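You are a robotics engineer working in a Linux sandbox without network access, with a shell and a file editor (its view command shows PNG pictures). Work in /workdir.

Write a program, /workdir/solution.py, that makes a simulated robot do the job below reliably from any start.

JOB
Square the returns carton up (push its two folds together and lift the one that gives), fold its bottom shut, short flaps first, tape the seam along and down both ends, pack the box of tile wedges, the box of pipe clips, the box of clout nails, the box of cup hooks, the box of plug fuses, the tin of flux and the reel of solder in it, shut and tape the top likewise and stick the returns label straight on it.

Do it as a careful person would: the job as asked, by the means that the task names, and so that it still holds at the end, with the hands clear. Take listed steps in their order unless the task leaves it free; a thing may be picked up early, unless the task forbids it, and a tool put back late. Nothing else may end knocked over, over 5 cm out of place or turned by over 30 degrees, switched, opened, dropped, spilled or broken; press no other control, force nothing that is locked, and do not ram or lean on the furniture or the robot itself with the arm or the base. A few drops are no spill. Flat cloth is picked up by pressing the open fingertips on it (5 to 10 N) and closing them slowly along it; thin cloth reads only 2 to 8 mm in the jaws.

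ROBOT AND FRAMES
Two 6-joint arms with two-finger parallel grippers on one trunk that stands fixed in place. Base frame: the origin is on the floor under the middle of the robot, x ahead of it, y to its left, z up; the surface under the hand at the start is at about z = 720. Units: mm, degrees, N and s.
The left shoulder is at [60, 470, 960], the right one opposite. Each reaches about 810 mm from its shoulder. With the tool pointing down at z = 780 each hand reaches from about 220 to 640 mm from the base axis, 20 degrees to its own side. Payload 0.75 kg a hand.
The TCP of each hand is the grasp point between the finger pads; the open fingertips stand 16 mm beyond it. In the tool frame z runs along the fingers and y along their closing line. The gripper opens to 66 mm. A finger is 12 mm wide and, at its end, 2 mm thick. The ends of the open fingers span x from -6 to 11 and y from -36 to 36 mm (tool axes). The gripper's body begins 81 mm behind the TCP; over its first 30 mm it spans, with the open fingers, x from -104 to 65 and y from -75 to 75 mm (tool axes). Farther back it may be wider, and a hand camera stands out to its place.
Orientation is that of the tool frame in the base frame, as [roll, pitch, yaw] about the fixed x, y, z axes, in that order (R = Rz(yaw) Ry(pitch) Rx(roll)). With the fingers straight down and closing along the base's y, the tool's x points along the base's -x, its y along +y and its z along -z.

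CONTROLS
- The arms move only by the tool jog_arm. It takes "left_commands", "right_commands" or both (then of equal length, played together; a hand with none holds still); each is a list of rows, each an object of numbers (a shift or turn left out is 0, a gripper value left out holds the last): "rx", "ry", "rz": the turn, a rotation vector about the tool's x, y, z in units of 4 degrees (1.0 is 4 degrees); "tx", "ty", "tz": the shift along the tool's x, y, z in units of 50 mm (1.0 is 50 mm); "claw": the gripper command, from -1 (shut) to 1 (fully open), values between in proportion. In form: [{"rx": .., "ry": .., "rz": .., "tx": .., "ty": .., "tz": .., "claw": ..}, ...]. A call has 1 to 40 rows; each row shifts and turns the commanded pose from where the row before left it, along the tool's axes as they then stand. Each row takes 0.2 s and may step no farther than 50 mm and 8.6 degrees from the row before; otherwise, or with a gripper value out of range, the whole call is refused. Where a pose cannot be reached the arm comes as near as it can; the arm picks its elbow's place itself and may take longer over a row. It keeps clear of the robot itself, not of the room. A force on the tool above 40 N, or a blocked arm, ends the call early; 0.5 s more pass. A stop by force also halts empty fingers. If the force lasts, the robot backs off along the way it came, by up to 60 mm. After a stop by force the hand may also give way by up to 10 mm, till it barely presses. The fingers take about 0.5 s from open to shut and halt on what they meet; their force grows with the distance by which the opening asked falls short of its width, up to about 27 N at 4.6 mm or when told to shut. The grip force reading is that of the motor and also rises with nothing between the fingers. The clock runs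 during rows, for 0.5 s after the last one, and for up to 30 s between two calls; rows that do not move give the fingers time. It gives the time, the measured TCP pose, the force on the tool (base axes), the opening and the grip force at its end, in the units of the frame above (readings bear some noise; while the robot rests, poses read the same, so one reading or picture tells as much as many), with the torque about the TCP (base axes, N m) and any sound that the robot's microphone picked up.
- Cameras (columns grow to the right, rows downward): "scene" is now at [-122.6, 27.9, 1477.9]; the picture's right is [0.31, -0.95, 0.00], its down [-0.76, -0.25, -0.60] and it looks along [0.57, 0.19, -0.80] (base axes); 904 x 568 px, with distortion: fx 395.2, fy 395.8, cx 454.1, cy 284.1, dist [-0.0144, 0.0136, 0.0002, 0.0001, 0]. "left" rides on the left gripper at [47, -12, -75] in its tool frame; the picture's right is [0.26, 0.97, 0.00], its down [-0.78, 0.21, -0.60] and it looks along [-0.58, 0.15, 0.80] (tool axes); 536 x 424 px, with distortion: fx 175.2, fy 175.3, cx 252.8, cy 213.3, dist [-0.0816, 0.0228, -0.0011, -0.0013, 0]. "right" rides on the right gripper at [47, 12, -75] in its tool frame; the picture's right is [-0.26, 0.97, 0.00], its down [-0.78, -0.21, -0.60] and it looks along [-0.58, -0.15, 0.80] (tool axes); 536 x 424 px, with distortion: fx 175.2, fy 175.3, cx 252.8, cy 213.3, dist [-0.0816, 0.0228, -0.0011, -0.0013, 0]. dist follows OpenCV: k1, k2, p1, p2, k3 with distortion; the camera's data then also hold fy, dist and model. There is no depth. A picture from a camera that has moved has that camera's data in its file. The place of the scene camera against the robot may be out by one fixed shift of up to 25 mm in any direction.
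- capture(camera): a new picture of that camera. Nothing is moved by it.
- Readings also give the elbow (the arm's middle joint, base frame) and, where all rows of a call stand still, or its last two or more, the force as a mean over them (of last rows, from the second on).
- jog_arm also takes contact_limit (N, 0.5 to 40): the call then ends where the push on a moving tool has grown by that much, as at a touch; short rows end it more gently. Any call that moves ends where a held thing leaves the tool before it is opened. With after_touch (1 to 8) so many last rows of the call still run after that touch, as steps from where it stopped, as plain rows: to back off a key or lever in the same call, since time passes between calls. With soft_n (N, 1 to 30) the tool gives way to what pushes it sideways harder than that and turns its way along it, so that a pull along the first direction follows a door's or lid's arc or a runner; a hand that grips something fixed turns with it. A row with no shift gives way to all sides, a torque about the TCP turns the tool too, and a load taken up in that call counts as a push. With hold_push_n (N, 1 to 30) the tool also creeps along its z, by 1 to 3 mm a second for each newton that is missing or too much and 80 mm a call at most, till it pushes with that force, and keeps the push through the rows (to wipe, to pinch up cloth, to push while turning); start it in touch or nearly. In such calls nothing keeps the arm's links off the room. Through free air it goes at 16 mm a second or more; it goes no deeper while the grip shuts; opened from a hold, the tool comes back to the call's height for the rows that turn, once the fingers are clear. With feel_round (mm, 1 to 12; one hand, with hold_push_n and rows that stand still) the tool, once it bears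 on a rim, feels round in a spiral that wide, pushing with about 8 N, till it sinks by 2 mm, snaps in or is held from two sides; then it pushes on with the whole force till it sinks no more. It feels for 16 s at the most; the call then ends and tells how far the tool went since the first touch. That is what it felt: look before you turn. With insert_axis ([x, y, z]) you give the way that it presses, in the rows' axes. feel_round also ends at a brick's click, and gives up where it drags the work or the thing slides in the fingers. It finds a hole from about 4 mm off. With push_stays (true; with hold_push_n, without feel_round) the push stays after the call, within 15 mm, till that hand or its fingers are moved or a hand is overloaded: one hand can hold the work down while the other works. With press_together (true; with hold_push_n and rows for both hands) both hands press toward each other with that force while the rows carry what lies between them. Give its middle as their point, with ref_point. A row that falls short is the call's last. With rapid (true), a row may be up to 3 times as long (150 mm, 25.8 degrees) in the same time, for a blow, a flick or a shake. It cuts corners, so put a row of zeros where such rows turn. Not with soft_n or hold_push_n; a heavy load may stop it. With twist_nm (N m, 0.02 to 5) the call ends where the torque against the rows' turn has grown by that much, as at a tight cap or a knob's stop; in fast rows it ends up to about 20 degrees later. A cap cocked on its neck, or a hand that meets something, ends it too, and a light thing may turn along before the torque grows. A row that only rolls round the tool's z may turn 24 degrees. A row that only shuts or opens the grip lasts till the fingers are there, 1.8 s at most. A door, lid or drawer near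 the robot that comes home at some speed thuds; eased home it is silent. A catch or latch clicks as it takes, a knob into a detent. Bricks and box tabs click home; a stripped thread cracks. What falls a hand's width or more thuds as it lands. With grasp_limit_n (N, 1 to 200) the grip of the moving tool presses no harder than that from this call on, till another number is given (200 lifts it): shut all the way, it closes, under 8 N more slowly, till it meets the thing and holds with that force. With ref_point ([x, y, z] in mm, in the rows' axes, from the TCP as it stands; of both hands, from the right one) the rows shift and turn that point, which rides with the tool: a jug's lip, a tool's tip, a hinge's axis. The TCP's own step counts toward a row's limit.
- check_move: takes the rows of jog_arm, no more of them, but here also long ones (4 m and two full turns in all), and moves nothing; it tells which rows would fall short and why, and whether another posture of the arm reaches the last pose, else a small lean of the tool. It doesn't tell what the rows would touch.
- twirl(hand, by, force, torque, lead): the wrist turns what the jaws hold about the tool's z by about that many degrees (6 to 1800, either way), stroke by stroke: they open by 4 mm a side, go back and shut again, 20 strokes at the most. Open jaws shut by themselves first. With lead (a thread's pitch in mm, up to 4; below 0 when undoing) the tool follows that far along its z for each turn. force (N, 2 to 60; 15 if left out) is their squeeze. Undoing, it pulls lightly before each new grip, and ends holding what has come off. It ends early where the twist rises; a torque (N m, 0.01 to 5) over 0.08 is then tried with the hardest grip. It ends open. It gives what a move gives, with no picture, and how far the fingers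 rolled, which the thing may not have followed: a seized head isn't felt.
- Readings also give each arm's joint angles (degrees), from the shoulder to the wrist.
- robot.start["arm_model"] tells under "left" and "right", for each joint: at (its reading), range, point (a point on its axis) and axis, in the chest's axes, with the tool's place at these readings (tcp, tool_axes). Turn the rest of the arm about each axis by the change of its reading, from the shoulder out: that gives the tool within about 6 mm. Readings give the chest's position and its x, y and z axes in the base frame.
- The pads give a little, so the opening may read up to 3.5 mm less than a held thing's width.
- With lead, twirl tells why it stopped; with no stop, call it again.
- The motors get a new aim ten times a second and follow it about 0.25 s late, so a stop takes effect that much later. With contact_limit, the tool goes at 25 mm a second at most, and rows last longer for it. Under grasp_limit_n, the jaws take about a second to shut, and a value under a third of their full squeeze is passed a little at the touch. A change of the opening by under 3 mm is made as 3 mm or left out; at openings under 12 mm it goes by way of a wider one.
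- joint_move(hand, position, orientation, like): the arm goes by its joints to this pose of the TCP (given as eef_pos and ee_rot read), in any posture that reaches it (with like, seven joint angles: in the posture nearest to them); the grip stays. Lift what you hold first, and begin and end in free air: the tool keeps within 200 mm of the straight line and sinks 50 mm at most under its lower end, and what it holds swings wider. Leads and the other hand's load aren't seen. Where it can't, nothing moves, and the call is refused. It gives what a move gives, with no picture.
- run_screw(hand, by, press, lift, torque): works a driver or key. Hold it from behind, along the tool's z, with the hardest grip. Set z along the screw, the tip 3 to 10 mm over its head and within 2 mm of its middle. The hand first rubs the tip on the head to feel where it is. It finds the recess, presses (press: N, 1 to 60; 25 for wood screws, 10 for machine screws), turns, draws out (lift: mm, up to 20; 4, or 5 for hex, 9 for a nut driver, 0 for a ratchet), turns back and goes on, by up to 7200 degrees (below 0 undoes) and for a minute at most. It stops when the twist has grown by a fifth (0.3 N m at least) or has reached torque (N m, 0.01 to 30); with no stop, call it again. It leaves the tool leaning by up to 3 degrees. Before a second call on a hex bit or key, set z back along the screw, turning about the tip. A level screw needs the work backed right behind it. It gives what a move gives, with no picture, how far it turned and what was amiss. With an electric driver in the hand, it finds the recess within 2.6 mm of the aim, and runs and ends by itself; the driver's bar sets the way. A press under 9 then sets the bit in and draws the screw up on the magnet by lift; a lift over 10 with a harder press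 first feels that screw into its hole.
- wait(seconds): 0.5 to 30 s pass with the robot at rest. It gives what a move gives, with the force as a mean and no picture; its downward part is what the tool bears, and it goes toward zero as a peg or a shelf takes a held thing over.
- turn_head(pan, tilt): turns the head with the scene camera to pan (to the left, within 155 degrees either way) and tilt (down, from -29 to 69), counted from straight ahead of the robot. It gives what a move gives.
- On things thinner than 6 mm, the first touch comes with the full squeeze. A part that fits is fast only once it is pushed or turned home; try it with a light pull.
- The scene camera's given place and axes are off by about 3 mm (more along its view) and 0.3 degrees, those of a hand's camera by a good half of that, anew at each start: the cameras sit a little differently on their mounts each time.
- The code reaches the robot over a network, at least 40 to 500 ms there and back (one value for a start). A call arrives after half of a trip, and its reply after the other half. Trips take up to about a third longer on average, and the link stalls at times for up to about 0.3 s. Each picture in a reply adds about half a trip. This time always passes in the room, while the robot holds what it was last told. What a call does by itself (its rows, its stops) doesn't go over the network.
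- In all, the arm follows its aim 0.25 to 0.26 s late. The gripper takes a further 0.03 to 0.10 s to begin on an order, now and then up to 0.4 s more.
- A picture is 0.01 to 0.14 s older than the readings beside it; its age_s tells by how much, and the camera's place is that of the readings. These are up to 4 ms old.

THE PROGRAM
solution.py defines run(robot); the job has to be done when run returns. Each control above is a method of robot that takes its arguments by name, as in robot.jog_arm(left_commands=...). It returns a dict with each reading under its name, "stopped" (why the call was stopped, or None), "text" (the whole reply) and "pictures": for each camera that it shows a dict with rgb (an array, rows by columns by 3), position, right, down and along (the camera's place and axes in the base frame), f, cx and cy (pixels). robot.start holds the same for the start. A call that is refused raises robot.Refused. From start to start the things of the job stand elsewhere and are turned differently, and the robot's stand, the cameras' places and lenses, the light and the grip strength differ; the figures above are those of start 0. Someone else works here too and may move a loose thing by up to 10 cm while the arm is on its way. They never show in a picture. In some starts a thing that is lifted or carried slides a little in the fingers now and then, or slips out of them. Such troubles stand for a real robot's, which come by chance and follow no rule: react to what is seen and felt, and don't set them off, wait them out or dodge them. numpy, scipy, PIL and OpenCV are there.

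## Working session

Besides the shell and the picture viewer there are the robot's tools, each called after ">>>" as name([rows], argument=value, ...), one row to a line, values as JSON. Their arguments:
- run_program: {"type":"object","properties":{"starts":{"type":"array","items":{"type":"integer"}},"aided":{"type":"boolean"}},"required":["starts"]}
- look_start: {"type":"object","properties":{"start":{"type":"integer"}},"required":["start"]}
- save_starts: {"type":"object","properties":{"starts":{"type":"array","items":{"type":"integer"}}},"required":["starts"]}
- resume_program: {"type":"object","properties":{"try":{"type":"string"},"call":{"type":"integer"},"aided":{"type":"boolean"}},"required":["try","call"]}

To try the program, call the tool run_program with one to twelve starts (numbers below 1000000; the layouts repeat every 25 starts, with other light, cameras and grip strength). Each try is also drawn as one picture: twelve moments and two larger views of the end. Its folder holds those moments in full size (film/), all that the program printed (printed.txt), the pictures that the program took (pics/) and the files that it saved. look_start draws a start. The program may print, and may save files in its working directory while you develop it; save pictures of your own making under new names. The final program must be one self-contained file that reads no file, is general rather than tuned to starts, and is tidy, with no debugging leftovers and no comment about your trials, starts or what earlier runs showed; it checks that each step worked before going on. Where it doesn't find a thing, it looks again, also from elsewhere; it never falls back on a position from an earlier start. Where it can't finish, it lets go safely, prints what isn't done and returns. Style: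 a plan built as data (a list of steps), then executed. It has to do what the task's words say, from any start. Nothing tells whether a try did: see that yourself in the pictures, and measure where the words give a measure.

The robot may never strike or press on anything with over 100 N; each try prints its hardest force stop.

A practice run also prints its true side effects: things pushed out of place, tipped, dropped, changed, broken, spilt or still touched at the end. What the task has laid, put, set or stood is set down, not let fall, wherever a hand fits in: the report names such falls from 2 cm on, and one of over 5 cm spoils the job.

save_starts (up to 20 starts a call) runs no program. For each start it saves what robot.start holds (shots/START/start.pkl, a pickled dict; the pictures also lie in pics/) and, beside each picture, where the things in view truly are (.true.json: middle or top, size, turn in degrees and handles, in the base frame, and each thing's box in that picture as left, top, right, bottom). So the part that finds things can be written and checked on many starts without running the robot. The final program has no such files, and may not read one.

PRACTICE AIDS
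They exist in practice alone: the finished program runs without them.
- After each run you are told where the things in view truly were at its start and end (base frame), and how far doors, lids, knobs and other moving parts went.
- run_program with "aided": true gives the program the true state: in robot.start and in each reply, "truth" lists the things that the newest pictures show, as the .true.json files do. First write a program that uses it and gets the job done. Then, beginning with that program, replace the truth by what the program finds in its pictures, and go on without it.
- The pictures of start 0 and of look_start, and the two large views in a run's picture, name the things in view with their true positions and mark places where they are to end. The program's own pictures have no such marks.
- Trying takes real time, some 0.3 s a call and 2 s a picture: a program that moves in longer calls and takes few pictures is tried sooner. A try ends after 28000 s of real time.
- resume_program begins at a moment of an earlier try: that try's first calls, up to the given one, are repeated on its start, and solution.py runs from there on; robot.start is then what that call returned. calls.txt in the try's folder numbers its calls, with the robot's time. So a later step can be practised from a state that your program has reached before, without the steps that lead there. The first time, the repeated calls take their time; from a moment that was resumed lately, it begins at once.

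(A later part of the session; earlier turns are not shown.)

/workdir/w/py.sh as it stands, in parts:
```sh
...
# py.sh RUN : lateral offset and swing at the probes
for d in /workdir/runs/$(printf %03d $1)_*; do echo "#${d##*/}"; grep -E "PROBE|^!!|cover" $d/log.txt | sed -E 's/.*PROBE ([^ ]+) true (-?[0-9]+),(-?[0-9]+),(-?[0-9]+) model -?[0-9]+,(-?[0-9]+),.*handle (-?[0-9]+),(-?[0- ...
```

>>> run_program(starts=[185,219,217,245,216,243,248,211,212,214,224,200], aided=true)

```text
start 185: the program ran to its end; ended at 1321 s after 444 calls; force stops 0; side effects: none; picture: runs/113_start185/film.png
truly, at the start (base frame, mm): returns carton middle [338.0, -8.0, 722.0], turned -86.0 degrees; box of tile wedges middle [307.0, 243.0, 738.0], turned -95.0 degrees; returns carton inside top [294.0, -11.0, 808.0], turned -86.0 degrees; box of pipe clips middle [432.0, 203.0, 737.0], turned 48.0 degrees; box of clout nails middle [536.0, 195.0, 736.0], turned -7.0 degrees; box of cup hooks middle [483.0, 312.0, 734.0], turned 109.0 degrees; box of plug fuses middle [530.0, 86.0, 731.0], turned -154.0 degrees; tin of flux middle [564.0, 305.0, 737.0], turned -2.0 degrees; reel of solder middle [528.0, -105.0, 734.0], turned -30.0 degrees; returns label middle [668.0, -308.0, 795.0], turned -93.0 degrees; returns carton back wall middle [349.0, -177.0, 732.0], turned to 178.0 degrees (shut 90.0, open 0.0); returns carton back bottom flap middle [256.0, -183.0, 732.0], turned to 0.0 degrees (shut 90.0, open 0.0); returns carton back top flap middle [443.0, -171.0, 732.0], turned to 0.0 degrees (shut 90.0, open 0.0); returns carton left wall middle [336.0, 27.0, 729.0], turned to 2.0 degrees (shut 90.0, open 0.0); returns carton front bottom flap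 middle [245.0, -14.0, 722.0], turned to 0.0 degrees (shut 90.0, open 0.0); returns carton front top flap middle [432.0, -2.0, 722.0], turned to 0.0 degrees (shut 90.0, open 0.0)
truly, at the end (base frame, mm): returns carton middle [452.0, 20.0, 772.0], turned -26.0 degrees; tin of flux middle [401.0, -103.0, 774.0], turned -12.0 degrees; returns label middle [399.0, -97.0, 825.0], turned -115.0 degrees; red tape gun middle [440.0, -485.0, 749.0], turned 14.0 degrees; returns carton back wall middle [377.0, -136.0, 772.0], turned to 90.0 degrees (shut 90.0, open 0.0); returns carton back top flap middle [396.0, -97.0, 823.0], turned to 90.0 degrees (shut 90.0, open 0.0)
truly, parts that move: returns carton back wall turns from 90 (shut) to 0 (open) degrees: 178 at the start, 45 to 178 on the way, 90 at the end; returns carton back bottom flap turns from 90 (shut) to 0 (open) degrees: 0 at the start, -3.3 to 90.3 on the way, 90 at the end; returns carton back top flap turns from 90 (shut) to 0 (open) degrees: 0 at the start, -1.4 to 90.3 on the way, 90 at the end; returns carton left wall turns from 90 (shut) to 0 (open) degrees: 2 at the start, 2 to 135 on the way, 90 at the end; returns carton front bottom flap turns from 90 (shut) to 0 (open) degrees: 0 at the start, -1.5 to 90.3 on the way, 90.1 at the end; returns carton front top flap turns from 90 (shut) to 0 (open) degrees: 0 at the start, -0.1 to 90.3 on the way, 90.2 at the end; returns carton left bottom flap turns from 90 (shut) to 0 (open) degrees: 0 at the start, 0 to 145.9 on the way, 89.7 at the end; returns carton left top flap turns from 90 (shut) to 0 (open) degrees: 0 at the start, 0 to 136 on the way, 89.9 at the end
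done

start 219: the program ran to its end; ended at 1399 s after 459 calls; force stops 0; side effects: none; picture: runs/113_start219/film.png
truly, at the start (base frame, mm): returns carton middle [273.0, -42.0, 722.0], turned -73.0 degrees; box of tile wedges middle [490.0, 272.0, 738.0], turned 170.0 degrees; returns carton inside top [230.0, -54.0, 808.0], turned -73.0 degrees; box of pipe clips middle [220.0, 203.0, 737.0], turned -92.0 degrees; box of clout nails middle [401.0, 255.0, 736.0], turned -85.0 degrees; box of cup hooks middle [316.0, 245.0, 734.0], turned 49.0 degrees; box of plug fuses middle [342.0, 160.0, 731.0], turned 13.0 degrees; tin of flux middle [307.0, 339.0, 737.0], turned 105.0 degrees; reel of solder middle [560.0, 60.0, 734.0], turned -144.0 degrees; returns label middle [582.0, -363.0, 795.0], turned -87.0 degrees; returns carton back top flap middle [412.0, -177.0, 732.0], turned to 0.0 degrees (shut 90.0, open 0.0); returns carton back wall middle [322.0, -204.0, 732.0], turned to 178.0 degrees (shut 90.0, open 0.0); returns carton left top flap middle [349.0, 18.0, 729.0], turned to 0.0 degrees (shut 90.0, open 0.0); returns carton front top flap middle [363.0, -15.0, 722.0], turned to 0.0 degrees (shut 90.0, open 0.0); returns carton left wall middle [263.0, -8.0, 729.0], turned to 2.0 degrees (shut 90.0, open 0.0); returns carton back bottom flap middle [232.0, -231.0, 732.0], turned to 0.0 degrees (shut 90.0, open 0.0)
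truly, at the end (base frame, mm): returns carton middle [449.0, 20.0, 772.0], turned -28.0 degrees; reel of solder middle [432.0, -24.0, 767.0], turned -104.0 degrees; returns label middle [395.0, -99.0, 825.0], turned -113.0 degrees; red tape gun middle [339.0, -388.0, 749.0], turned 17.0 degrees; label feeder middle [574.0, -368.0, 757.0], turned -89.0 degrees; returns carton back wall middle [374.0, -136.0, 772.0], turned to 92.2 degrees (shut 90.0, open 0.0); returns carton back top flap middle [394.0, -98.0, 823.0], turned to 90.1 degrees (shut 90.0, open 0.0)
truly, parts that move: returns carton back top flap turns from 90 (shut) to 0 (open) degrees: 0 at the start, -0.4 to 90.3 on the way, 90.1 at the end; returns carton back wall turns from 90 (shut) to 0 (open) degrees: 178 at the start, 45 to 178 on the way, 92.2 at the end; returns carton left top flap turns from 90 (shut) to 0 (open) degrees: 0 at the start, 0 to 146.3 on the way, 90 at the end; returns carton front top flap turns from 90 (shut) to 0 (open) degrees: 0 at the start, 0 to 90.3 on the way, 90.2 at the end; returns carton left wall turns from 90 (shut) to 0 (open) degrees: 2 at the start, 2 to 135 on the way, 87.8 at the end; returns carton back bottom flap turns from 90 (shut) to 0 (open) degrees: 0 at the start, -3.4 to 90.3 on the way, 90 at the end; returns carton left bottom flap turns from 90 (shut) to 0 (open) degrees: 0 at the start, 0 to 147.7 on the way, 89.7 at the end; returns carton front bottom flap turns from 90 (shut) to 0 (open) degrees: 0 at the start, -1.5 to 90.3 on the way, 90 at the end
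pack the box of tile wedges: the grip has missed the box of tile wedges
done

start 217: the program ran to its end; ended at 1354 s after 413 calls; force stops 0; side effects: none; picture: runs/113_start217/film.png
truly, at the start (base frame, mm): returns carton middle [393.0, 6.0, 722.0], turned -85.0 degrees; box of tile wedges middle [541.0, 310.0, 738.0], turned 14.0 degrees; returns carton inside top [349.0, 2.0, 808.0], turned -85.0 degrees; box of pipe clips middle [304.0, 206.0, 737.0], turned 12.0 degrees; box of clout nails middle [447.0, 200.0, 736.0], turned -147.0 degrees; box of cup hooks middle [313.0, 322.0, 734.0], turned 59.0 degrees; box of plug fuses middle [615.0, 91.0, 731.0], turned -62.0 degrees; tin of flux middle [546.0, 208.0, 737.0], turned 135.0 degrees; reel of solder middle [663.0, 191.0, 734.0], turned -93.0 degrees; returns label middle [654.0, -297.0, 795.0], turned -85.0 degrees; returns carton back bottom flap middle [314.0, -172.0, 732.0], turned to 0.0 degrees (shut 90.0, open 0.0); returns carton back wall middle [407.0, -164.0, 732.0], turned to 178.0 degrees (shut 90.0, open 0.0); returns carton front bottom flap middle [300.0, -2.0, 722.0], turned to 0.0 degrees (shut 90.0, open 0.0); returns carton left bottom flap middle [300.0, 33.0, 729.0], turned to 0.0 degrees (shut 90.0, open 0.0); returns carton left wall middle [390.0, 41.0, 729.0], turned to 2.0 degrees (shut 90.0, open 0.0); returns carton back top flap middle [501.0, -156.0, 732.0], turned to 0.0 degrees (shut 90.0, open 0.0)
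truly, at the end (base frame, mm): returns carton middle [450.0, 15.0, 772.0], turned -27.0 degrees; reel of solder middle [428.0, -29.0, 767.0], turned -99.0 degrees; returns label middle [394.0, -100.0, 825.0], turned -118.0 degrees; red tape gun middle [557.0, -481.0, 749.0], turned 9.0 degrees; returns carton back wall middle [372.0, -140.0, 772.0], turned to 90.9 degrees (shut 90.0, open 0.0); returns carton back top flap middle [392.0, -102.0, 823.0], turned to 90.0 degrees (shut 90.0, open 0.0)
truly, parts that move: returns carton back bottom flap turns from 90 (shut) to 0 (open) degrees: 0 at the start, -6.1 to 90.3 on the way, 90 at the end; returns carton back wall turns from 90 (shut) to 0 (open) degrees: 178 at the start, 45 to 178 on the way, 90.9 at the end; returns carton front bottom flap turns from 90 (shut) to 0 (open) degrees: 0 at the start, -1.5 to 90.3 on the way, 90 at the end; returns carton left bottom flap turns from 90 (shut) to 0 (open) degrees: 0 at the start, 0 to 146.2 on the way, 89.7 at the end; returns carton left wall turns from 90 (shut) to 0 (open) degrees: 2 at the start, 2 to 135 on the way, 89.1 at the end; returns carton back top flap turns from 90 (shut) to 0 (open) degrees: 0 at the start, -0.9 to 90.3 on the way, 90 at the end; returns carton left top flap turns from 90 (shut) to 0 (open) degrees: 0 at the start, 0 to 137.5 on the way, 89.9 at the end; returns carton front top flap turns from 90 (shut) to 0 (open) degrees: 0 at the start, 0 to 90.3 on the way, 90.2 at the end
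done

start 245: the program ran to its end; ended at 1408 s after 420 calls; force stops 0; side effects: none; picture: runs/113_start245/film.png
truly, at the start (base frame, mm): returns carton middle [329.0, 11.0, 722.0], turned -88.0 degrees; box of tile wedges middle [434.0, 236.0, 738.0], turned 92.0 degrees; returns carton inside top [285.0, 9.0, 808.0], turned -88.0 degrees; box of pipe clips middle [295.0, 248.0, 737.0], turned -156.0 degrees; box of clout nails middle [415.0, 351.0, 736.0], turned -171.0 degrees; box of cup hooks middle [306.0, 368.0, 734.0], turned -60.0 degrees; box of plug fuses middle [552.0, 350.0, 731.0], turned 67.0 degrees; tin of flux middle [569.0, 253.0, 737.0], turned -105.0 degrees; reel of solder middle [589.0, 110.0, 734.0], turned 4.0 degrees; returns label middle [712.0, -249.0, 795.0], turned -87.0 degrees; returns carton back wall middle [336.0, -159.0, 732.0], turned to 178.0 degrees (shut 90.0, open 0.0); returns carton left wall middle [328.0, 46.0, 729.0], turned to 2.0 degrees (shut 90.0, open 0.0); returns carton back top flap middle [430.0, -155.0, 732.0], turned to 0.0 degrees (shut 90.0, open 0.0); returns carton front top flap middle [423.0, 15.0, 722.0], turned to 0.0 degrees (shut 90.0, open 0.0); returns carton back bottom flap middle [242.0, -163.0, 732.0], turned to 0.0 degrees (shut 90.0, open 0.0); returns carton left top flap middle [418.0, 49.0, 729.0], turned to 0.0 degrees (shut 90.0, open 0.0)
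truly, at the end (base frame, mm): returns carton middle [448.0, 19.0, 772.0], turned -28.0 degrees; reel of solder middle [426.0, -28.0, 767.0], turned 13.0 degrees; returns label middle [395.0, -102.0, 825.0], turned -119.0 degrees; red tape gun middle [543.0, -425.0, 749.0], turned 14.0 degrees; returns carton back wall middle [373.0, -138.0, 772.0], turned to 92.3 degrees (shut 90.0, open 0.0); returns carton back top flap middle [393.0, -100.0, 823.0], turned to 90.0 degrees (shut 90.0, open 0.0)
truly, parts that move: returns carton back wall turns from 90 (shut) to 0 (open) degrees: 178 at the start, 45 to 178 on the way, 92.3 at the end; returns carton left wall turns from 90 (shut) to 0 (open) degrees: 2 at the start, 2 to 135 on the way, 87.7 at the end; returns carton back top flap turns from 90 (shut) to 0 (open) degrees: 0 at the start, -0.7 to 90.3 on the way, 90 at the end; returns carton front top flap turns from 90 (shut) to 0 (open) degrees: 0 at the start, 0 to 90.3 on the way, 90.2 at the end; returns carton back bottom flap turns from 90 (shut) to 0 (open) degrees: 0 at the start, -4.7 to 90.3 on the way, 90 at the end; returns carton left top flap turns from 90 (shut) to 0 (open) degrees: 0 at the start, 0 to 143.8 on the way, 90 at the end; returns carton left bottom flap turns from 90 (shut) to 0 (open) degrees: 0 at the start, 0 to 146.5 on the way, 89.7 at the end; returns carton front bottom flap turns from 90 (shut) to 0 (open) degrees: 0 at the start, -1.5 to 90.3 on the way, 90 at the end
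pack the box of plug fuses: the grip has missed the box of plug fuses
done

start 216: the program ran to its end; ended at 1708 s after 559 calls; force stops 1, the hardest at 40 N; side effects: none; picture: runs/113_start216/film.png
truly, at the start (base frame, mm): box of tile wedges middle [465.0, 189.0, 738.0], turned 95.0 degrees; returns carton inside top [440.0, -3.0, 808.0], turned -103.0 degrees; box of pipe clips middle [465.0, 290.0, 737.0], turned 89.0 degrees; box of clout nails middle [584.0, 360.0, 736.0], turned -86.0 degrees; box of cup hooks middle [390.0, 379.0, 734.0], turned -78.0 degrees; box of plug fuses middle [669.0, 128.0, 731.0], turned 16.0 degrees; tin of flux middle [565.0, 212.0, 737.0], turned 63.0 degrees; reel of solder middle [665.0, 318.0, 734.0], turned 141.0 degrees; returns label middle [688.0, -267.0, 795.0], turned -99.0 degrees; returns carton back bottom flap middle [355.0, -158.0, 732.0], turned to 0.0 degrees (shut 90.0, open 0.0); returns carton front bottom flap middle [392.0, 8.0, 722.0], turned to 0.0 degrees (shut 90.0, open 0.0); returns carton right bottom flap middle [351.0, -193.0, 725.0], turned to -0.0 degrees (shut 90.0, open 0.0); returns carton left bottom flap middle [403.0, 41.0, 729.0], turned to 0.0 degrees (shut 90.0, open 0.0); returns carton back wall middle [447.0, -179.0, 732.0], turned to 178.0 degrees (shut 90.0, open 0.0); returns carton left wall middle [491.0, 21.0, 729.0], turned to 2.0 degrees (shut 90.0, open 0.0); returns carton back top flap middle [538.0, -199.0, 732.0], turned to 0.0 degrees (shut 90.0, open 0.0)
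truly, at the end (base frame, mm): returns carton middle [455.0, 21.0, 772.0], turned -27.0 degrees; reel of solder middle [437.0, -28.0, 767.0], turned 124.0 degrees; returns label middle [396.0, -94.0, 825.0], turned -118.0 degrees; returns carton back wall middle [380.0, -136.0, 772.0], turned to 92.0 degrees (shut 90.0, open 0.0); red tape gun middle [610.0, -434.0, 749.0], turned -1.0 degrees; returns carton back top flap middle [400.0, -98.0, 823.0], turned to 89.9 degrees (shut 90.0, open 0.0)
truly, parts that move: returns carton back bottom flap turns from 90 (shut) to 0 (open) degrees: 0 at the start, -5.1 to 90.4 on the way, 90 at the end; returns carton front bottom flap turns from 90 (shut) to 0 (open) degrees: 0 at the start, -1.5 to 90.4 on the way, 90 at the end; returns carton right bottom flap turns from 90 (shut) to 0 (open) degrees: -0 at the start, -0 to 153.6 on the way, 89.7 at the end; returns carton left bottom flap turns from 90 (shut) to 0 (open) degrees: 0 at the start, 0 to 142.3 on the way, 89.7 at the end; returns carton back wall turns from 90 (shut) to 0 (open) degrees: 178 at the start, 45 to 178 on the way, 92 at the end; returns carton left wall turns from 90 (shut) to 0 (open) degrees: 2 at the start, 2 to 135 on the way, 88 at the end; returns carton back top flap turns from 90 (shut) to 0 (open) degrees: 0 at the start, 0 to 90.3 on the way, 89.9 at the end; returns carton left top flap turns from 90 (shut) to 0 (open) degrees: 0 at the start, -0.1 to 142.3 on the way, 90 at the end
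tape the bottom: the tape does not run down the far end
tape the bottom: the tape has not come on to the top
tape the bottom: the tape gun does not sit in the hand as it should
slide the carton clear of the robot: stopped in row 11 (left hand): the arm was blocked (hand on something outside); the commanded pose is now the measured one
done

start 243: the program ran to its end; ended at 1483 s after 421 calls; force stops 0; side effects: none; picture: runs/113_start243/film.png
truly, at the start (base frame, mm): box of tile wedges middle [655.0, 295.0, 738.0], turned -175.0 degrees; returns carton inside top [433.0, 38.0, 808.0], turned -101.0 degrees; box of pipe clips middle [316.0, 328.0, 737.0], turned 131.0 degrees; box of clout nails middle [403.0, 447.0, 736.0], turned 36.0 degrees; box of cup hooks middle [502.0, 398.0, 734.0], turned -58.0 degrees; box of plug fuses middle [588.0, 413.0, 731.0], turned -121.0 degrees; tin of flux middle [677.0, 173.0, 737.0], turned 131.0 degrees; reel of solder middle [512.0, 298.0, 734.0], turned 117.0 degrees; returns label middle [665.0, -245.0, 795.0], turned -90.0 degrees; returns carton back bottom flap middle [354.0, -120.0, 732.0], turned to 0.0 degrees (shut 90.0, open 0.0); returns carton front bottom flap middle [385.0, 47.0, 722.0], turned to 0.0 degrees (shut 90.0, open 0.0); returns carton left bottom flap middle [395.0, 81.0, 729.0], turned to 0.0 degrees (shut 90.0, open 0.0); returns carton right bottom flap middle [351.0, -155.0, 725.0], turned to -0.0 degrees (shut 90.0, open 0.0); returns carton back wall middle [446.0, -137.0, 732.0], turned to 178.0 degrees (shut 90.0, open 0.0); returns carton left wall middle [484.0, 64.0, 729.0], turned to 2.0 degrees (shut 90.0, open 0.0); returns carton back top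 flap middle [538.0, -154.0, 732.0], turned to 0.0 degrees (shut 90.0, open 0.0)
truly, at the end (base frame, mm): returns carton middle [445.0, 22.0, 772.0], turned -28.0 degrees; reel of solder middle [431.0, -24.0, 767.0], turned 107.0 degrees; returns label middle [390.0, -98.0, 825.0], turned -119.0 degrees; red tape gun middle [476.0, -371.0, 749.0], turned 8.0 degrees; returns carton back wall middle [369.0, -134.0, 772.0], turned to 91.8 degrees (shut 90.0, open 0.0); returns carton back top flap middle [389.0, -96.0, 823.0], turned to 90.0 degrees (shut 90.0, open 0.0)
truly, parts that move: returns carton back bottom flap turns from 90 (shut) to 0 (open) degrees: 0 at the start, -5.3 to 90.3 on the way, 90 at the end; returns carton front bottom flap turns from 90 (shut) to 0 (open) degrees: 0 at the start, -1.5 to 90.3 on the way, 90 at the end; returns carton left bottom flap turns from 90 (shut) to 0 (open) degrees: 0 at the start, 0 to 148.5 on the way, 89.7 at the end; returns carton right bottom flap turns from 90 (shut) to 0 (open) degrees: -0 at the start, -0 to 150.2 on the way, 89.7 at the end; returns carton back wall turns from 90 (shut) to 0 (open) degrees: 178 at the start, 45 to 178 on the way, 91.8 at the end; returns carton left wall turns from 90 (shut) to 0 (open) degrees: 2 at the start, 2 to 135 on the way, 88.2 at the end; returns carton back top flap turns from 90 (shut) to 0 (open) degrees: 0 at the start, -0.7 to 90.3 on the way, 90 at the end; returns carton left top flap turns from 90 (shut) to 0 (open) degrees: 0 at the start, 0 to 141.9 on the way, 90 at the end
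pack the box of pipe clips: the grip has missed the box of pipe clips
done

start 248: the program ran to its end; ended at 1390 s after 456 calls; force stops 1, the hardest at 40 N; side effects: none; picture: runs/113_start248/film.png
truly, at the start (base frame, mm): returns carton middle [397.0, -17.0, 722.0], turned -95.0 degrees; box of tile wedges middle [331.0, 373.0, 738.0], turned 72.0 degrees; returns carton inside top [353.0, -13.0, 808.0], turned -95.0 degrees; box of pipe clips middle [265.0, 270.0, 737.0], turned -27.0 degrees; box of clout nails middle [363.0, 238.0, 736.0], turned 118.0 degrees; box of cup hooks middle [581.0, 244.0, 734.0], turned -53.0 degrees; box of plug fuses middle [478.0, 238.0, 731.0], turned -150.0 degrees; tin of flux middle [522.0, 341.0, 737.0], turned 135.0 degrees; reel of solder middle [615.0, 60.0, 734.0], turned 101.0 degrees; returns label middle [638.0, -261.0, 795.0], turned -89.0 degrees; returns carton front bottom flap middle [304.0, -9.0, 722.0], turned to 0.0 degrees (shut 90.0, open 0.0); returns carton left wall middle [400.0, 18.0, 729.0], turned to 2.0 degrees (shut 90.0, open 0.0); returns carton left bottom flap middle [310.0, 26.0, 729.0], turned to 0.0 degrees (shut 90.0, open 0.0); returns carton back wall middle [382.0, -186.0, 732.0], turned to 178.0 degrees (shut 90.0, open 0.0); returns carton back bottom flap middle [289.0, -178.0, 732.0], turned to 0.0 degrees (shut 90.0, open 0.0); returns carton front top flap middle [491.0, -25.0, 722.0], turned to 0.0 degrees (shut 90.0, open 0.0)
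truly, at the end (base frame, mm): returns carton middle [455.0, 21.0, 772.0], turned -27.0 degrees; reel of solder middle [437.0, -26.0, 767.0], turned 112.0 degrees; returns label middle [396.0, -94.0, 825.0], turned -117.0 degrees; red tape gun middle [425.0, -371.0, 749.0], turned 5.0 degrees; returns carton back wall middle [379.0, -136.0, 772.0], turned to 91.4 degrees (shut 90.0, open 0.0); returns carton back top flap middle [399.0, -97.0, 823.0], turned to 90.1 degrees (shut 90.0, open 0.0)
truly, parts that move: returns carton front bottom flap turns from 90 (shut) to 0 (open) degrees: 0 at the start, -1.5 to 90.3 on the way, 90 at the end; returns carton left wall turns from 90 (shut) to 0 (open) degrees: 2 at the start, 2 to 135 on the way, 88.6 at the end; returns carton left bottom flap turns from 90 (shut) to 0 (open) degrees: 0 at the start, 0 to 145.6 on the way, 89.7 at the end; returns carton back wall turns from 90 (shut) to 0 (open) degrees: 178 at the start, 45 to 178 on the way, 91.4 at the end; returns carton back bottom flap turns from 90 (shut) to 0 (open) degrees: 0 at the start, -5.9 to 90.3 on the way, 90 at the end; returns carton front top flap turns from 90 (shut) to 0 (open) degrees: 0 at the start, 0 to 90.3 on the way, 90.2 at the end; returns carton left top flap turns from 90 (shut) to 0 (open) degrees: 0 at the start, 0 to 139.8 on the way, 90 at the end; returns carton back top flap turns from 90 (shut) to 0 (open) degrees: 0 at the start, -0.4 to 90.3 on the way, 90.1 at the end
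tape the bottom: stopped in row 9 (right hand): the held thing left the tool; the commanded pose is now the measured one
done

start 211: the program ran to its end; ended at 1291 s after 432 calls; force stops 0; side effects: none; picture: runs/113_start211/film.png
truly, at the start (base frame, mm): returns carton middle [390.0, 25.0, 722.0], turned -90.0 degrees; box of tile wedges middle [380.0, 254.0, 738.0], turned 63.0 degrees; returns carton inside top [345.0, 25.0, 808.0], turned -90.0 degrees; box of pipe clips middle [248.0, 321.0, 737.0], turned -22.0 degrees; box of clout nails middle [630.0, 210.0, 736.0], turned -164.0 degrees; box of cup hooks middle [412.0, 352.0, 734.0], turned 86.0 degrees; box of plug fuses middle [451.0, 235.0, 731.0], turned -90.0 degrees; tin of flux middle [520.0, 316.0, 737.0], turned 109.0 degrees; reel of solder middle [331.0, 413.0, 734.0], turned -147.0 degrees; returns label middle [615.0, -295.0, 795.0], turned -90.0 degrees; returns carton left wall middle [390.0, 60.0, 729.0], turned to 2.0 degrees (shut 90.0, open 0.0); returns carton front bottom flap middle [296.0, 25.0, 722.0], turned to 0.0 degrees (shut 90.0, open 0.0); returns carton left bottom flap middle [300.0, 60.0, 729.0], turned to 0.0 degrees (shut 90.0, open 0.0); returns carton back wall middle [390.0, -145.0, 732.0], turned to 178.0 degrees (shut 90.0, open 0.0); returns carton back bottom flap middle [296.0, -145.0, 732.0], turned to 0.0 degrees (shut 90.0, open 0.0); returns carton front top flap middle [484.0, 25.0, 722.0], turned to 0.0 degrees (shut 90.0, open 0.0)
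truly, at the end (base frame, mm): returns carton middle [455.0, 18.0, 772.0], turned -27.0 degrees; reel of solder middle [435.0, -30.0, 767.0], turned -162.0 degrees; returns label middle [402.0, -100.0, 825.0], turned -116.0 degrees; red tape gun middle [437.0, -429.0, 749.0], turned -2.0 degrees; returns carton back wall middle [379.0, -139.0, 772.0], turned to 91.4 degrees (shut 90.0, open 0.0); returns carton back top flap middle [399.0, -100.0, 823.0], turned to 89.8 degrees (shut 90.0, open 0.0)
truly, parts that move: returns carton left wall turns from 90 (shut) to 0 (open) degrees: 2 at the start, 2 to 135 on the way, 88.6 at the end; returns carton front bottom flap turns from 90 (shut) to 0 (open) degrees: 0 at the start, -1.5 to 90.3 on the way, 90 at the end; returns carton left bottom flap turns from 90 (shut) to 0 (open) degrees: 0 at the start, 0 to 147.1 on the way, 89.7 at the end; returns carton back wall turns from 90 (shut) to 0 (open) degrees: 178 at the start, 45 to 178 on the way, 91.4 at the end; returns carton back bottom flap turns from 90 (shut) to 0 (open) degrees: 0 at the start, -2.6 to 90.3 on the way, 90 at the end; returns carton front top flap turns from 90 (shut) to 0 (open) degrees: 0 at the start, 0 to 90.3 on the way, 90.1 at the end; returns carton left top flap turns from 90 (shut) to 0 (open) degrees: 0 at the start, 0 to 140 on the way, 89.9 at the end; returns carton back top flap turns from 90 (shut) to 0 (open) degrees: 0 at the start, -0.3 to 90.3 on the way, 89.8 at the end
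pack the box of clout nails: the grip has missed the box of clout nails
done

start 212: the program ran to its end; ended at 1481 s after 440 calls; force stops 0; side effects: none; picture: runs/113_start212/film.png
truly, at the start (base frame, mm): returns carton middle [422.0, 46.0, 722.0], turned -93.0 degrees; box of tile wedges middle [459.0, 268.0, 738.0], turned -73.0 degrees; returns carton inside top [377.0, 49.0, 808.0], turned -93.0 degrees; box of pipe clips middle [554.0, 226.0, 737.0], turned -12.0 degrees; box of clout nails middle [416.0, 372.0, 736.0], turned -121.0 degrees; box of cup hooks middle [324.0, 243.0, 734.0], turned 69.0 degrees; box of plug fuses middle [665.0, 193.0, 731.0], turned 44.0 degrees; tin of flux middle [569.0, 326.0, 737.0], turned -125.0 degrees; reel of solder middle [660.0, 293.0, 734.0], turned 88.0 degrees; returns label middle [693.0, -279.0, 795.0], turned -55.0 degrees; returns carton front bottom flap middle [328.0, 52.0, 722.0], turned to 0.0 degrees (shut 90.0, open 0.0); returns carton back bottom flap middle [318.0, -118.0, 732.0], turned to 0.0 degrees (shut 90.0, open 0.0); returns carton left bottom flap middle [334.0, 86.0, 729.0], turned to 0.0 degrees (shut 90.0, open 0.0); returns carton back wall middle [412.0, -124.0, 732.0], turned to 178.0 degrees (shut 90.0, open 0.0); returns carton left wall middle [424.0, 81.0, 729.0], turned to 2.0 degrees (shut 90.0, open 0.0); returns carton front top flap middle [516.0, 40.0, 722.0], turned to 0.0 degrees (shut 90.0, open 0.0)
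truly, at the end (base frame, mm): returns carton middle [451.0, 20.0, 772.0], turned -27.0 degrees; reel of solder middle [435.0, -23.0, 767.0], turned 73.0 degrees; returns label middle [396.0, -99.0, 825.0], turned -116.0 degrees; red tape gun middle [454.0, -341.0, 749.0], turned -4.0 degrees; returns carton back wall middle [375.0, -136.0, 772.0], turned to 91.0 degrees (shut 90.0, open 0.0); returns carton back top flap middle [394.0, -97.0, 823.0], turned to 89.9 degrees (shut 90.0, open 0.0)
truly, parts that move: returns carton front bottom flap turns from 90 (shut) to 0 (open) degrees: 0 at the start, -1.5 to 90.4 on the way, 90 at the end; returns carton back bottom flap turns from 90 (shut) to 0 (open) degrees: 0 at the start, -5.4 to 90.3 on the way, 90 at the end; returns carton left bottom flap turns from 90 (shut) to 0 (open) degrees: 0 at the start, 0 to 145.4 on the way, 89.7 at the end; returns carton back wall turns from 90 (shut) to 0 (open) degrees: 178 at the start, 45 to 178 on the way, 91 at the end; returns carton left wall turns from 90 (shut) to 0 (open) degrees: 2 at the start, 2 to 135 on the way, 89 at the end; returns carton front top flap turns from 90 (shut) to 0 (open) degrees: 0 at the start, -0.5 to 90.3 on the way, 90.2 at the end; returns carton left top flap turns from 90 (shut) to 0 (open) degrees: 0 at the start, 0 to 139.4 on the way, 89.9 at the end; returns carton back top flap turns from 90 (shut) to 0 (open) degrees: 0 at the start, -0.2 to 90.3 on the way, 89.9 at the end
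done

start 214: the program ran to its end; ended at 1321 s after 431 calls; force stops 0; side effects: none; picture: runs/113_start214/film.png
truly, at the start (base frame, mm): returns carton middle [331.0, -51.0, 722.0], turned -87.0 degrees; box of tile wedges middle [336.0, 201.0, 738.0], turned -101.0 degrees; returns carton inside top [286.0, -54.0, 808.0], turned -87.0 degrees; box of pipe clips middle [238.0, 181.0, 737.0], turned 101.0 degrees; box of clout nails middle [425.0, 142.0, 736.0], turned 144.0 degrees; box of cup hooks middle [267.0, 300.0, 734.0], turned 127.0 degrees; box of plug fuses middle [522.0, 235.0, 731.0], turned -38.0 degrees; tin of flux middle [406.0, 307.0, 737.0], turned 176.0 degrees; reel of solder middle [575.0, 33.0, 734.0], turned -105.0 degrees; returns label middle [632.0, -312.0, 795.0], turned -106.0 degrees; returns carton left top flap middle [419.0, -11.0, 729.0], turned to 0.0 degrees (shut 90.0, open 0.0); returns carton left wall middle [329.0, -16.0, 729.0], turned to 2.0 degrees (shut 90.0, open 0.0); returns carton back wall middle [341.0, -221.0, 732.0], turned to 178.0 degrees (shut 90.0, open 0.0); returns carton front bottom flap middle [237.0, -57.0, 722.0], turned to 0.0 degrees (shut 90.0, open 0.0); returns carton left bottom flap middle [239.0, -22.0, 729.0], turned to 0.0 degrees (shut 90.0, open 0.0); returns carton front top flap middle [425.0, -46.0, 722.0], turned to 0.0 degrees (shut 90.0, open 0.0)
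truly, at the end (base frame, mm): returns carton middle [453.0, 21.0, 772.0], turned -28.0 degrees; reel of solder middle [432.0, -28.0, 767.0], turned -52.0 degrees; returns label middle [394.0, -94.0, 825.0], turned -117.0 degrees; red tape gun middle [392.0, -450.0, 749.0], turned 7.0 degrees; returns carton back wall middle [377.0, -135.0, 772.0], turned to 91.6 degrees (shut 90.0, open 0.0); returns carton back top flap middle [397.0, -97.0, 823.0], turned to 90.1 degrees (shut 90.0, open 0.0)
truly, parts that move: returns carton left top flap turns from 90 (shut) to 0 (open) degrees: 0 at the start, 0 to 141.7 on the way, 90 at the end; returns carton left wall turns from 90 (shut) to 0 (open) degrees: 2 at the start, 2 to 134.7 on the way, 88.4 at the end; returns carton back wall turns from 90 (shut) to 0 (open) degrees: 178 at the start, 45.3 to 178 on the way, 91.6 at the end; returns carton front bottom flap turns from 90 (shut) to 0 (open) degrees: 0 at the start, -1.5 to 90.3 on the way, 90 at the end; returns carton left bottom flap turns from 90 (shut) to 0 (open) degrees: 0 at the start, 0 to 145.2 on the way, 89.7 at the end; returns carton front top flap turns from 90 (shut) to 0 (open) degrees: 0 at the start, 0 to 90.3 on the way, 90.2 at the end; returns carton back bottom flap turns from 90 (shut) to 0 (open) degrees: 0 at the start, -3.8 to 90.3 on the way, 90 at the end; returns carton back top flap turns from 90 (shut) to 0 (open) degrees: 0 at the start, -1.4 to 90.3 on the way, 90.1 at the end
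done

start 224: the program ran to its end; ended at 1707 s after 531 calls; force stops 0; side effects: none; picture: runs/113_start224/film.png
truly, at the start (base frame, mm): returns carton middle [370.0, -33.0, 722.0], turned -103.0 degrees; box of tile wedges middle [571.0, 1.0, 738.0], turned 155.0 degrees; returns carton inside top [327.0, -23.0, 808.0], turned -103.0 degrees; box of pipe clips middle [235.0, 214.0, 737.0], turned -99.0 degrees; box of clout nails middle [431.0, 156.0, 736.0], turned 48.0 degrees; box of cup hooks middle [240.0, 308.0, 734.0], turned -21.0 degrees; box of plug fuses middle [569.0, 111.0, 731.0], turned -104.0 degrees; tin of flux middle [587.0, 187.0, 737.0], turned 177.0 degrees; reel of solder middle [549.0, 264.0, 734.0], turned 111.0 degrees; returns label middle [548.0, -317.0, 795.0], turned -58.0 degrees; returns carton back wall middle [334.0, -199.0, 732.0], turned to 178.0 degrees (shut 90.0, open 0.0); returns carton back bottom flap middle [242.0, -178.0, 732.0], turned to 0.0 degrees (shut 90.0, open 0.0); returns carton left wall middle [378.0, 1.0, 729.0], turned to 2.0 degrees (shut 90.0, open 0.0); returns carton front bottom flap middle [279.0, -13.0, 722.0], turned to 0.0 degrees (shut 90.0, open 0.0); returns carton back top flap middle [425.0, -219.0, 732.0], turned to 0.0 degrees (shut 90.0, open 0.0); returns carton left bottom flap middle [290.0, 21.0, 729.0], turned to 0.0 degrees (shut 90.0, open 0.0)
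truly, at the end (base frame, mm): returns carton middle [456.0, 13.0, 772.0], turned -27.0 degrees; reel of solder middle [440.0, -34.0, 767.0], turned 108.0 degrees; returns label middle [399.0, -103.0, 825.0], turned -117.0 degrees; red tape gun middle [353.0, -498.0, 749.0], turned 5.0 degrees; label feeder middle [570.0, -303.0, 757.0], turned -58.0 degrees; returns carton back wall middle [383.0, -144.0, 772.0], turned to 92.3 degrees (shut 90.0, open 0.0); returns carton back top flap middle [403.0, -106.0, 823.0], turned to 90.0 degrees (shut 90.0, open 0.0)
truly, parts that move: returns carton back wall turns from 90 (shut) to 0 (open) degrees: 178 at the start, 45 to 178 on the way, 92.3 at the end; returns carton back bottom flap turns from 90 (shut) to 0 (open) degrees: 0 at the start, -7.9 to 90.3 on the way, 90 at the end; returns carton left wall turns from 90 (shut) to 0 (open) degrees: 2 at the start, 2 to 93.5 on the way, 87.7 at the end; returns carton front bottom flap turns from 90 (shut) to 0 (open) degrees: 0 at the start, -1.5 to 90.3 on the way, 90 at the end; returns carton back top flap turns from 90 (shut) to 0 (open) degrees: 0 at the start, -0.6 to 90.3 on the way, 90 at the end; returns carton left bottom flap turns from 90 (shut) to 0 (open) degrees: 0 at the start, 0 to 148.1 on the way, 89.7 at the end; returns carton left top flap turns from 90 (shut) to 0 (open) degrees: 0 at the start, 0 to 143.3 on the way, 89.9 at the end; returns carton front top flap turns from 90 (shut) to 0 (open) degrees: 0 at the start, 0 to 90.3 on the way, 90.2 at the end
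fold the top shut: a flap does not go down
tape the top: stopped in row 24 (right hand): the held thing left the tool; the commanded pose is now the measured one
done

start 200: the program ran to its end; ended at 1487 s after 459 calls; force stops 1, the hardest at 44 N; side effects: none; picture: runs/113_start200/film.png
truly, at the start (base frame, mm): returns carton middle [318.0, -11.0, 722.0], turned -79.0 degrees; box of tile wedges middle [567.0, 162.0, 738.0], turned 11.0 degrees; returns carton inside top [274.0, -20.0, 808.0], turned -79.0 degrees; box of pipe clips middle [280.0, 210.0, 737.0], turned 10.0 degrees; box of clout nails middle [457.0, 198.0, 736.0], turned 13.0 degrees; box of cup hooks middle [284.0, 342.0, 734.0], turned -62.0 degrees; box of plug fuses middle [534.0, -17.0, 731.0], turned -28.0 degrees; tin of flux middle [488.0, 361.0, 737.0], turned 29.0 degrees; reel of solder middle [594.0, 268.0, 734.0], turned -48.0 degrees; returns label middle [708.0, -230.0, 795.0], turned -99.0 degrees; returns carton back wall middle [351.0, -178.0, 732.0], turned to 178.0 degrees (shut 90.0, open 0.0); returns carton left wall middle [311.0, 23.0, 729.0], turned to 2.0 degrees (shut 90.0, open 0.0); returns carton back top flap middle [443.0, -159.0, 732.0], turned to 0.0 degrees (shut 90.0, open 0.0); returns carton back bottom flap middle [259.0, -196.0, 732.0], turned to 0.0 degrees (shut 90.0, open 0.0); returns carton front top flap middle [410.0, 7.0, 722.0], turned to 0.0 degrees (shut 90.0, open 0.0); returns carton left top flap middle [399.0, 41.0, 729.0], turned to 0.0 degrees (shut 90.0, open 0.0)
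truly, at the end (base frame, mm): returns carton middle [455.0, 73.0, 772.0], turned -19.0 degrees; reel of solder middle [445.0, 29.0, 767.0], turned -52.0 degrees; returns label middle [422.0, -52.0, 825.0], turned -108.0 degrees; red tape gun middle [461.0, -401.0, 749.0], turned 17.0 degrees
truly, parts that move: returns carton back wall turns from 90 (shut) to 0 (open) degrees: 178 at the start, 45 to 178 on the way, 92.1 at the end; returns carton left wall turns from 90 (shut) to 0 (open) degrees: 2 at the start, 2 to 135 on the way, 87.9 at the end; returns carton back top flap turns from 90 (shut) to 0 (open) degrees: 0 at the start, -0.2 to 90.3 on the way, 90 at the end; returns carton back bottom flap turns from 90 (shut) to 0 (open) degrees: 0 at the start, -4 to 90.3 on the way, 90 at the end; returns carton front top flap turns from 90 (shut) to 0 (open) degrees: 0 at the start, 0 to 90.3 on the way, 90.2 at the end; returns carton left top flap turns from 90 (shut) to 0 (open) degrees: 0 at the start, 0 to 142.4 on the way, 89.9 at the end; returns carton left bottom flap turns from 90 (shut) to 0 (open) degrees: 0 at the start, 0 to 146.5 on the way, 89.7 at the end; returns carton front bottom flap turns from 90 (shut) to 0 (open) degrees: 0 at the start, -1.5 to 90.3 on the way, 90 at the end
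tape the bottom: stopped in row 6 (right hand): the held thing left the tool; the commanded pose is now the measured one
done
```

```bash
cd /workdir; rm -rf old/src_run113; cp -r src old/src_run113; for s in 200 216 248 224; do echo "--- $s"; grep -n -B3 -A2 "TROUBLE\|^!! fold" runs/113_start$s/log.txt | sed -E 's/ (bbf|btf|fbf|ftf|lbf|ltf|rbf|rtf)=-?[01]\b//g; s/; the commanded.*//; s/\(the readings.*//' | grep -v '\[[0-9]*[slr]\]' | cut -c1-150 | head -22; done; grep -h "label " runs/113_start219/log.txt | tail -6
```

```text
--- 200
210-162 grip R 413,-430,741 e 0,1,0 r0 F -3,-1,5 w22
211-163 take_gun R 438,-430,809 e 1,1,-1 r0 F 0,-1,-7 w22
213:   TROUBLE stopped in row 6 (right hand): the held thing left the tool
214-165 travel R 479,-448,830 e 0,0,0 r0 F -1,0,0 w0
215-!! tape the bottom: stopped in row 6 (right hand): the held thing left the tool
216-166 back_out L 311,-42,1007 e 0,1,7 r1 F 1,-1,-2 w66
217-167 travel L 314,468,1053 e 1,1,-1 r1 F 3,0,1 w66
218:   TROUBLE stopped in row 16 (right hand): the force on the tool passed its limit at 44 N 
219-169 back_out R 445,-428,783 e 0,0,0 r0 F 2,1,4 w0
220-170 travel L 315,467,1055 e 1,1,0 r0 F 0,0,-2 w66
--- 216
368-319 grip L 461,50,831 e 1,-2,1 r1 F -4,2,2 w66
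369-320 travel R 368,-209,829 e 0,2,1 r0 F 2,0,2 w66
370-322 turn_over L 474,112,933 e 3,2,-2 r0 F 3,11,0 w66 R 365,-69,938 e -2,2,-2 r0 F -6,-11,-3 w66
371:   TROUBLE stopped in row 19 (right hand): the force on the tool passed its limit at 40 N 
372-323 turn_over L 480,117,829 e 0,0,0 r0 F 2,1,1 w66 R 372,-62,830 e 0,0,0 r0 F -1,-3,3 w66
373-324 turn_over L 490,135,821 e 2,-4,11 r2 F -6,2,2 w66 R 354,-95,819 e 2,3,7 r1 F 1,3,-3 w66
--
512-434 travel L 521,126,811 e -3,-2,3 r0 F -7,3,2 w40
513-435 grip L 521,124,810 e -2,-3,3 r0 F -6,3,1 w66
514-436 travel R 382,-105,796 e 0,2,-2 r0 F 2,2,1 w66
515:   TROUBLE stopped in row 11 (left hand): the arm was blocked (hand on something outside)
516-437 slide L 503,93,812 e 0,0,0 r0 F -5,2,0 w66 R 393,-89,798 e 0,0,0 r0 F -4,-5,3 w66
517-!! slide the carton clear of the robot: stopped in row 11 (left hand): the arm was blocked (hand on something outside)
--- 248
212-163 take_gun R 380,-393,741 e 0,1,1 r0 F -1,0,2 w50
213-164 grip R 381,-393,741 e 1,1,1 r0 F 0,-1,1 w22
214:   TROUBLE stopped in row 9 (right hand): the held thing left the tool
215-165 take_gun R 406,-395,806 e 0,0,0 r0 F 1,0,0 w0
216-!! tape the bottom: stopped in row 9 (right hand): the held thing left the tool
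217-166 back_out L 311,-51,1006 e -1,-1,9 r1 F 0,0,-4 w66
218-167 travel L 319,470,1053 e 0,0,0 r1 F 2,0,1 w66
219:   TROUBLE stopped in row 8 (right hand): the force on the tool passed its limit at 40 N 
220-169 back_out R 408,-392,784 e 0,0,0 r0 F 2,0,2 w0
221-170 travel L 320,470,1056 e 1,0,3 r1 F -2,1,-2 w66
--- 224
469-384 hold_far_flap R 471,-124,817 e 1,0,-1 r1 F -5,-5,22 w0
470-385 travel L 509,56,892 e 1,-2,-1 r0 F 2,-1,1 w0
471-386 fold_long_flap L 491,-14,862 e 36,18,23 r5 F 8,4,34 w0
472:!! fold the top shut: a flap does not go down
473-388 back_out R 557,-176,893 e 1,0,-1 r0 F -6,-4,0 w0
474-389 travel R 308,-464,1053 e 1,0,0 r0 F 2,0,2 w0
--
530-435 end_tape R 195,59,1039 e 2,1,0 r1 F 2,1,-6 w22 heard:snap
531-436 tape L 467,3,897 e -1,-2,-4 r1 F 0,0,-3 w0
532-437 travel L 307,467,1050 e 1,-1,0 r0 F 4,0,0 w0
533:   TROUBLE stopped in row 24 (right hand): the held thing left the tool
534-439 travel R 350,-512,831 e 0,0,0 r0 F 1,1,1 w0
535-!! tape the top: stopped in row 24 (right hand): the held thing left the tool
440 stick_label R 307,-51,874 e -1,1,1 r0 F 1,1,-2 w12
   label -4,44,5 q0.82
== 19 press the label down n=442 t=1360 cpu=100
   label -4,44,5 q0.82
448 press_label R 345,-99,887 e -3,3,1 r0 F 1,1,-3 w0
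   label -4,44,5 q0.83
```

```bash
cd /workdir; cat src/m_label.py
```

```text
# ---------------------------------------------------------------- the label

LABEL_ROW = 44.0
LABEL_LOAD = Load(np.column_stack([family((-28, 0, 28), (-15, 15), (40, 75, 105)), np.full(18, 12)]), 0.05, TIP * Z, TIP * Z, None)
STUCK_LABEL = [Part('card', plate(134, 80, 0)), Part(None, plate(122, 82, 0)), Part('pale', plate(112, 74, 0)),
               Part(None, plate(96, 60, 0))]


def pinch_station(pose, point, tilt, opening, avoid=(), touch=()):
    """Jaws that close upward and point along a pose's x, down by a tilt; either finger may be on top."""
    R = np.array([frame(rot_y(tilt) @ X, x=s * Y) for s in (1, -1)])
    return Station(pose @ tips_at(point, R), opening, NO_PUSH, avoid, touch)


def peel_stations(bench):
    """In at the label's free end, and up and back with it."""
    pose, blocks = bench.label.pose.shifted((LABEL_LIFT + 4) * Z), bench.obstacles(bench.label)
    way = [(-100, 55, 24), (-97, 0, 24), (-67, 0, 24), (-43, 0, 24), (-43, 10, SHUT), (-43, 25, SHUT), (-53, 50, SHUT),
           (-63, 90, SHUT), (-93, 120, SHUT)]
    return [pinch_station(pose, (x, 0, z), 30, opening, blocks) for x, z, opening in way]


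def laying_stations(carton):
    """The label's hanging end touches down first; the rest is swung down after it, and the jaws draw off."""
    pose = carton.pose @ Pose(vec(0, LABEL_ROW, carton.top), rot_z(180))
    way = [(-27, 90, 20, SHUT), (-27, 60, 20, SHUT)]
    way += [(57 - 98 * cos_sin(angle)[0], 3 + 98 * cos_sin(angle)[1], tilt, SHUT)
            for angle, tilt in ((30, 20), (22, 20), (15, 22), (8, 25), (2, 28))]
    way += [(-41, 10, 28, 12), (-55, 10, 28, 12), (-75, 14, 28, 12), (-85, 40, 28, 12)]
    return [pinch_station(pose, (x, 0, z), tilt, opening, (), [carton.body()]) for x, z, tilt, opening in way]


def way_to_label(bench):
    """The right hand's path to peel the label, turned so that it can lay it too; None if the carton is in the way."""
    stations = peel_stations(bench)
    rates = bench.rate('right', stations) + bench.rate('right', laying_stations(bench.carton))
    bench.label_grip = [rates.argmin()]
    path = rates.min() < math.inf and bench.plan('right', picked(stations, bench.label_grip))
    return path if path and gap_to_blocks(bench.swept('right', path.knots), [bench.carton.hull()]) > 8 else None


def peel_label(bench):
    bench.review(bench.label)
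    for _ in range(2):
        if not way_to_label(bench):
            slide(bench, bench.carton.pose.shifted((0, 30, 0)) @ turned(rot_z(5)))
            bench.review(bench.label)
    bench.reach_for(way_to_label(bench) or bench.plan('right', picked(peel_stations(bench), bench.label_grip)))
    bench.label.pose = bench.confirm(bench.label, bench.capture('right'))
    peel = bench.plan('right', picked(peel_stations(bench), bench.label_grip), stay=True)
    bench.tread([peel], 0, 2, 12)
    bench.tread([peel], 2, 4, 6)
    bench.grip(right=SHUT)
    bench.tread([peel], 4, None, 5)
    bench.right.load = LABEL_LOAD


def stick_label(bench):
    arm = bench.right
    if arm.load is LABEL_LOAD:
        bench.follow_carton(bench.look())
    else:
        peel_label(bench)
    path = bench.plan('right', picked(laying_stations(bench.carton), bench.label_grip), load=NO_LOAD)
    bench.reach_for(path)
    arm.load = NO_LOAD
    bench.tread([path], 1, 7, 5)
    bench.grip(right=12)
    bench.tread([path], 7, None, 5)


def return_label(bench):
    """Leaves the label on its backing."""
    path = bench.plan('right', picked(peel_stations(bench)[::-1], bench.label_grip), load=NO_LOAD)
    bench.reach_for(path)
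    bench.right.load = NO_LOAD
    bench.tread([path], 1, None, 6)


def stuck_label(bench):
    """How a label on the carton's top suits a picture."""
    carton, view = bench.carton, bench.look()
    bench.follow_carton(view)
    spots = [carton.pose @ Pose(vec(x, LABEL_ROW - 4, carton.top), np.eye(3)) for x in (0, -30, 30)]
    return max((fit(lambda: STUCK_LABEL, [view], spot, slack=8) for spot in spots), key=lambda f: f.quality)


def check_label(bench):
    if stuck_label(bench).quality < 0:
        raise Trouble('no label shows on the carton')


def press_label(bench):
    """Dabs the label down; wiping would drag the carton."""
    label, carton = stuck_label(bench).pose, bench.carton
    R = np.array([carton.pose.R @ rot_z(yaw) @ rot_y(lean) @ DOWN for yaw, lean in family(range(0, 360, 30), (0, 10, 20))])
    spots = [(-44, 20), (-44, -20), (-8, -20), (-8, 20), (22, 20), (22, -20), (46, -20), (46, 20)]
    way = [(*spots[0], 45, 0)] + [(*spot, up, force) for spot in spots for up, force in ((14, 0), (2, 6), (14, 0))]
    path = bench.plan('right', [Station(tips_at(label @ (x, y, up), R), SHUT, -force * Z, (), [carton.body()])
                                for x, y, up, force in way + [(*spots[-1], 45, 0)]])
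    bench.reach_for(path)
    bench.tread([path], 1, None, 6)


def check_label_straight(bench):
    seen = stuck_label(bench)
    if seen.quality < 0 or abs(wrap(yaw_of(seen.pose) - yaw_of(bench.carton.pose), 180)) > 8:
        raise Trouble('the label does not lie straight on the carton')
```

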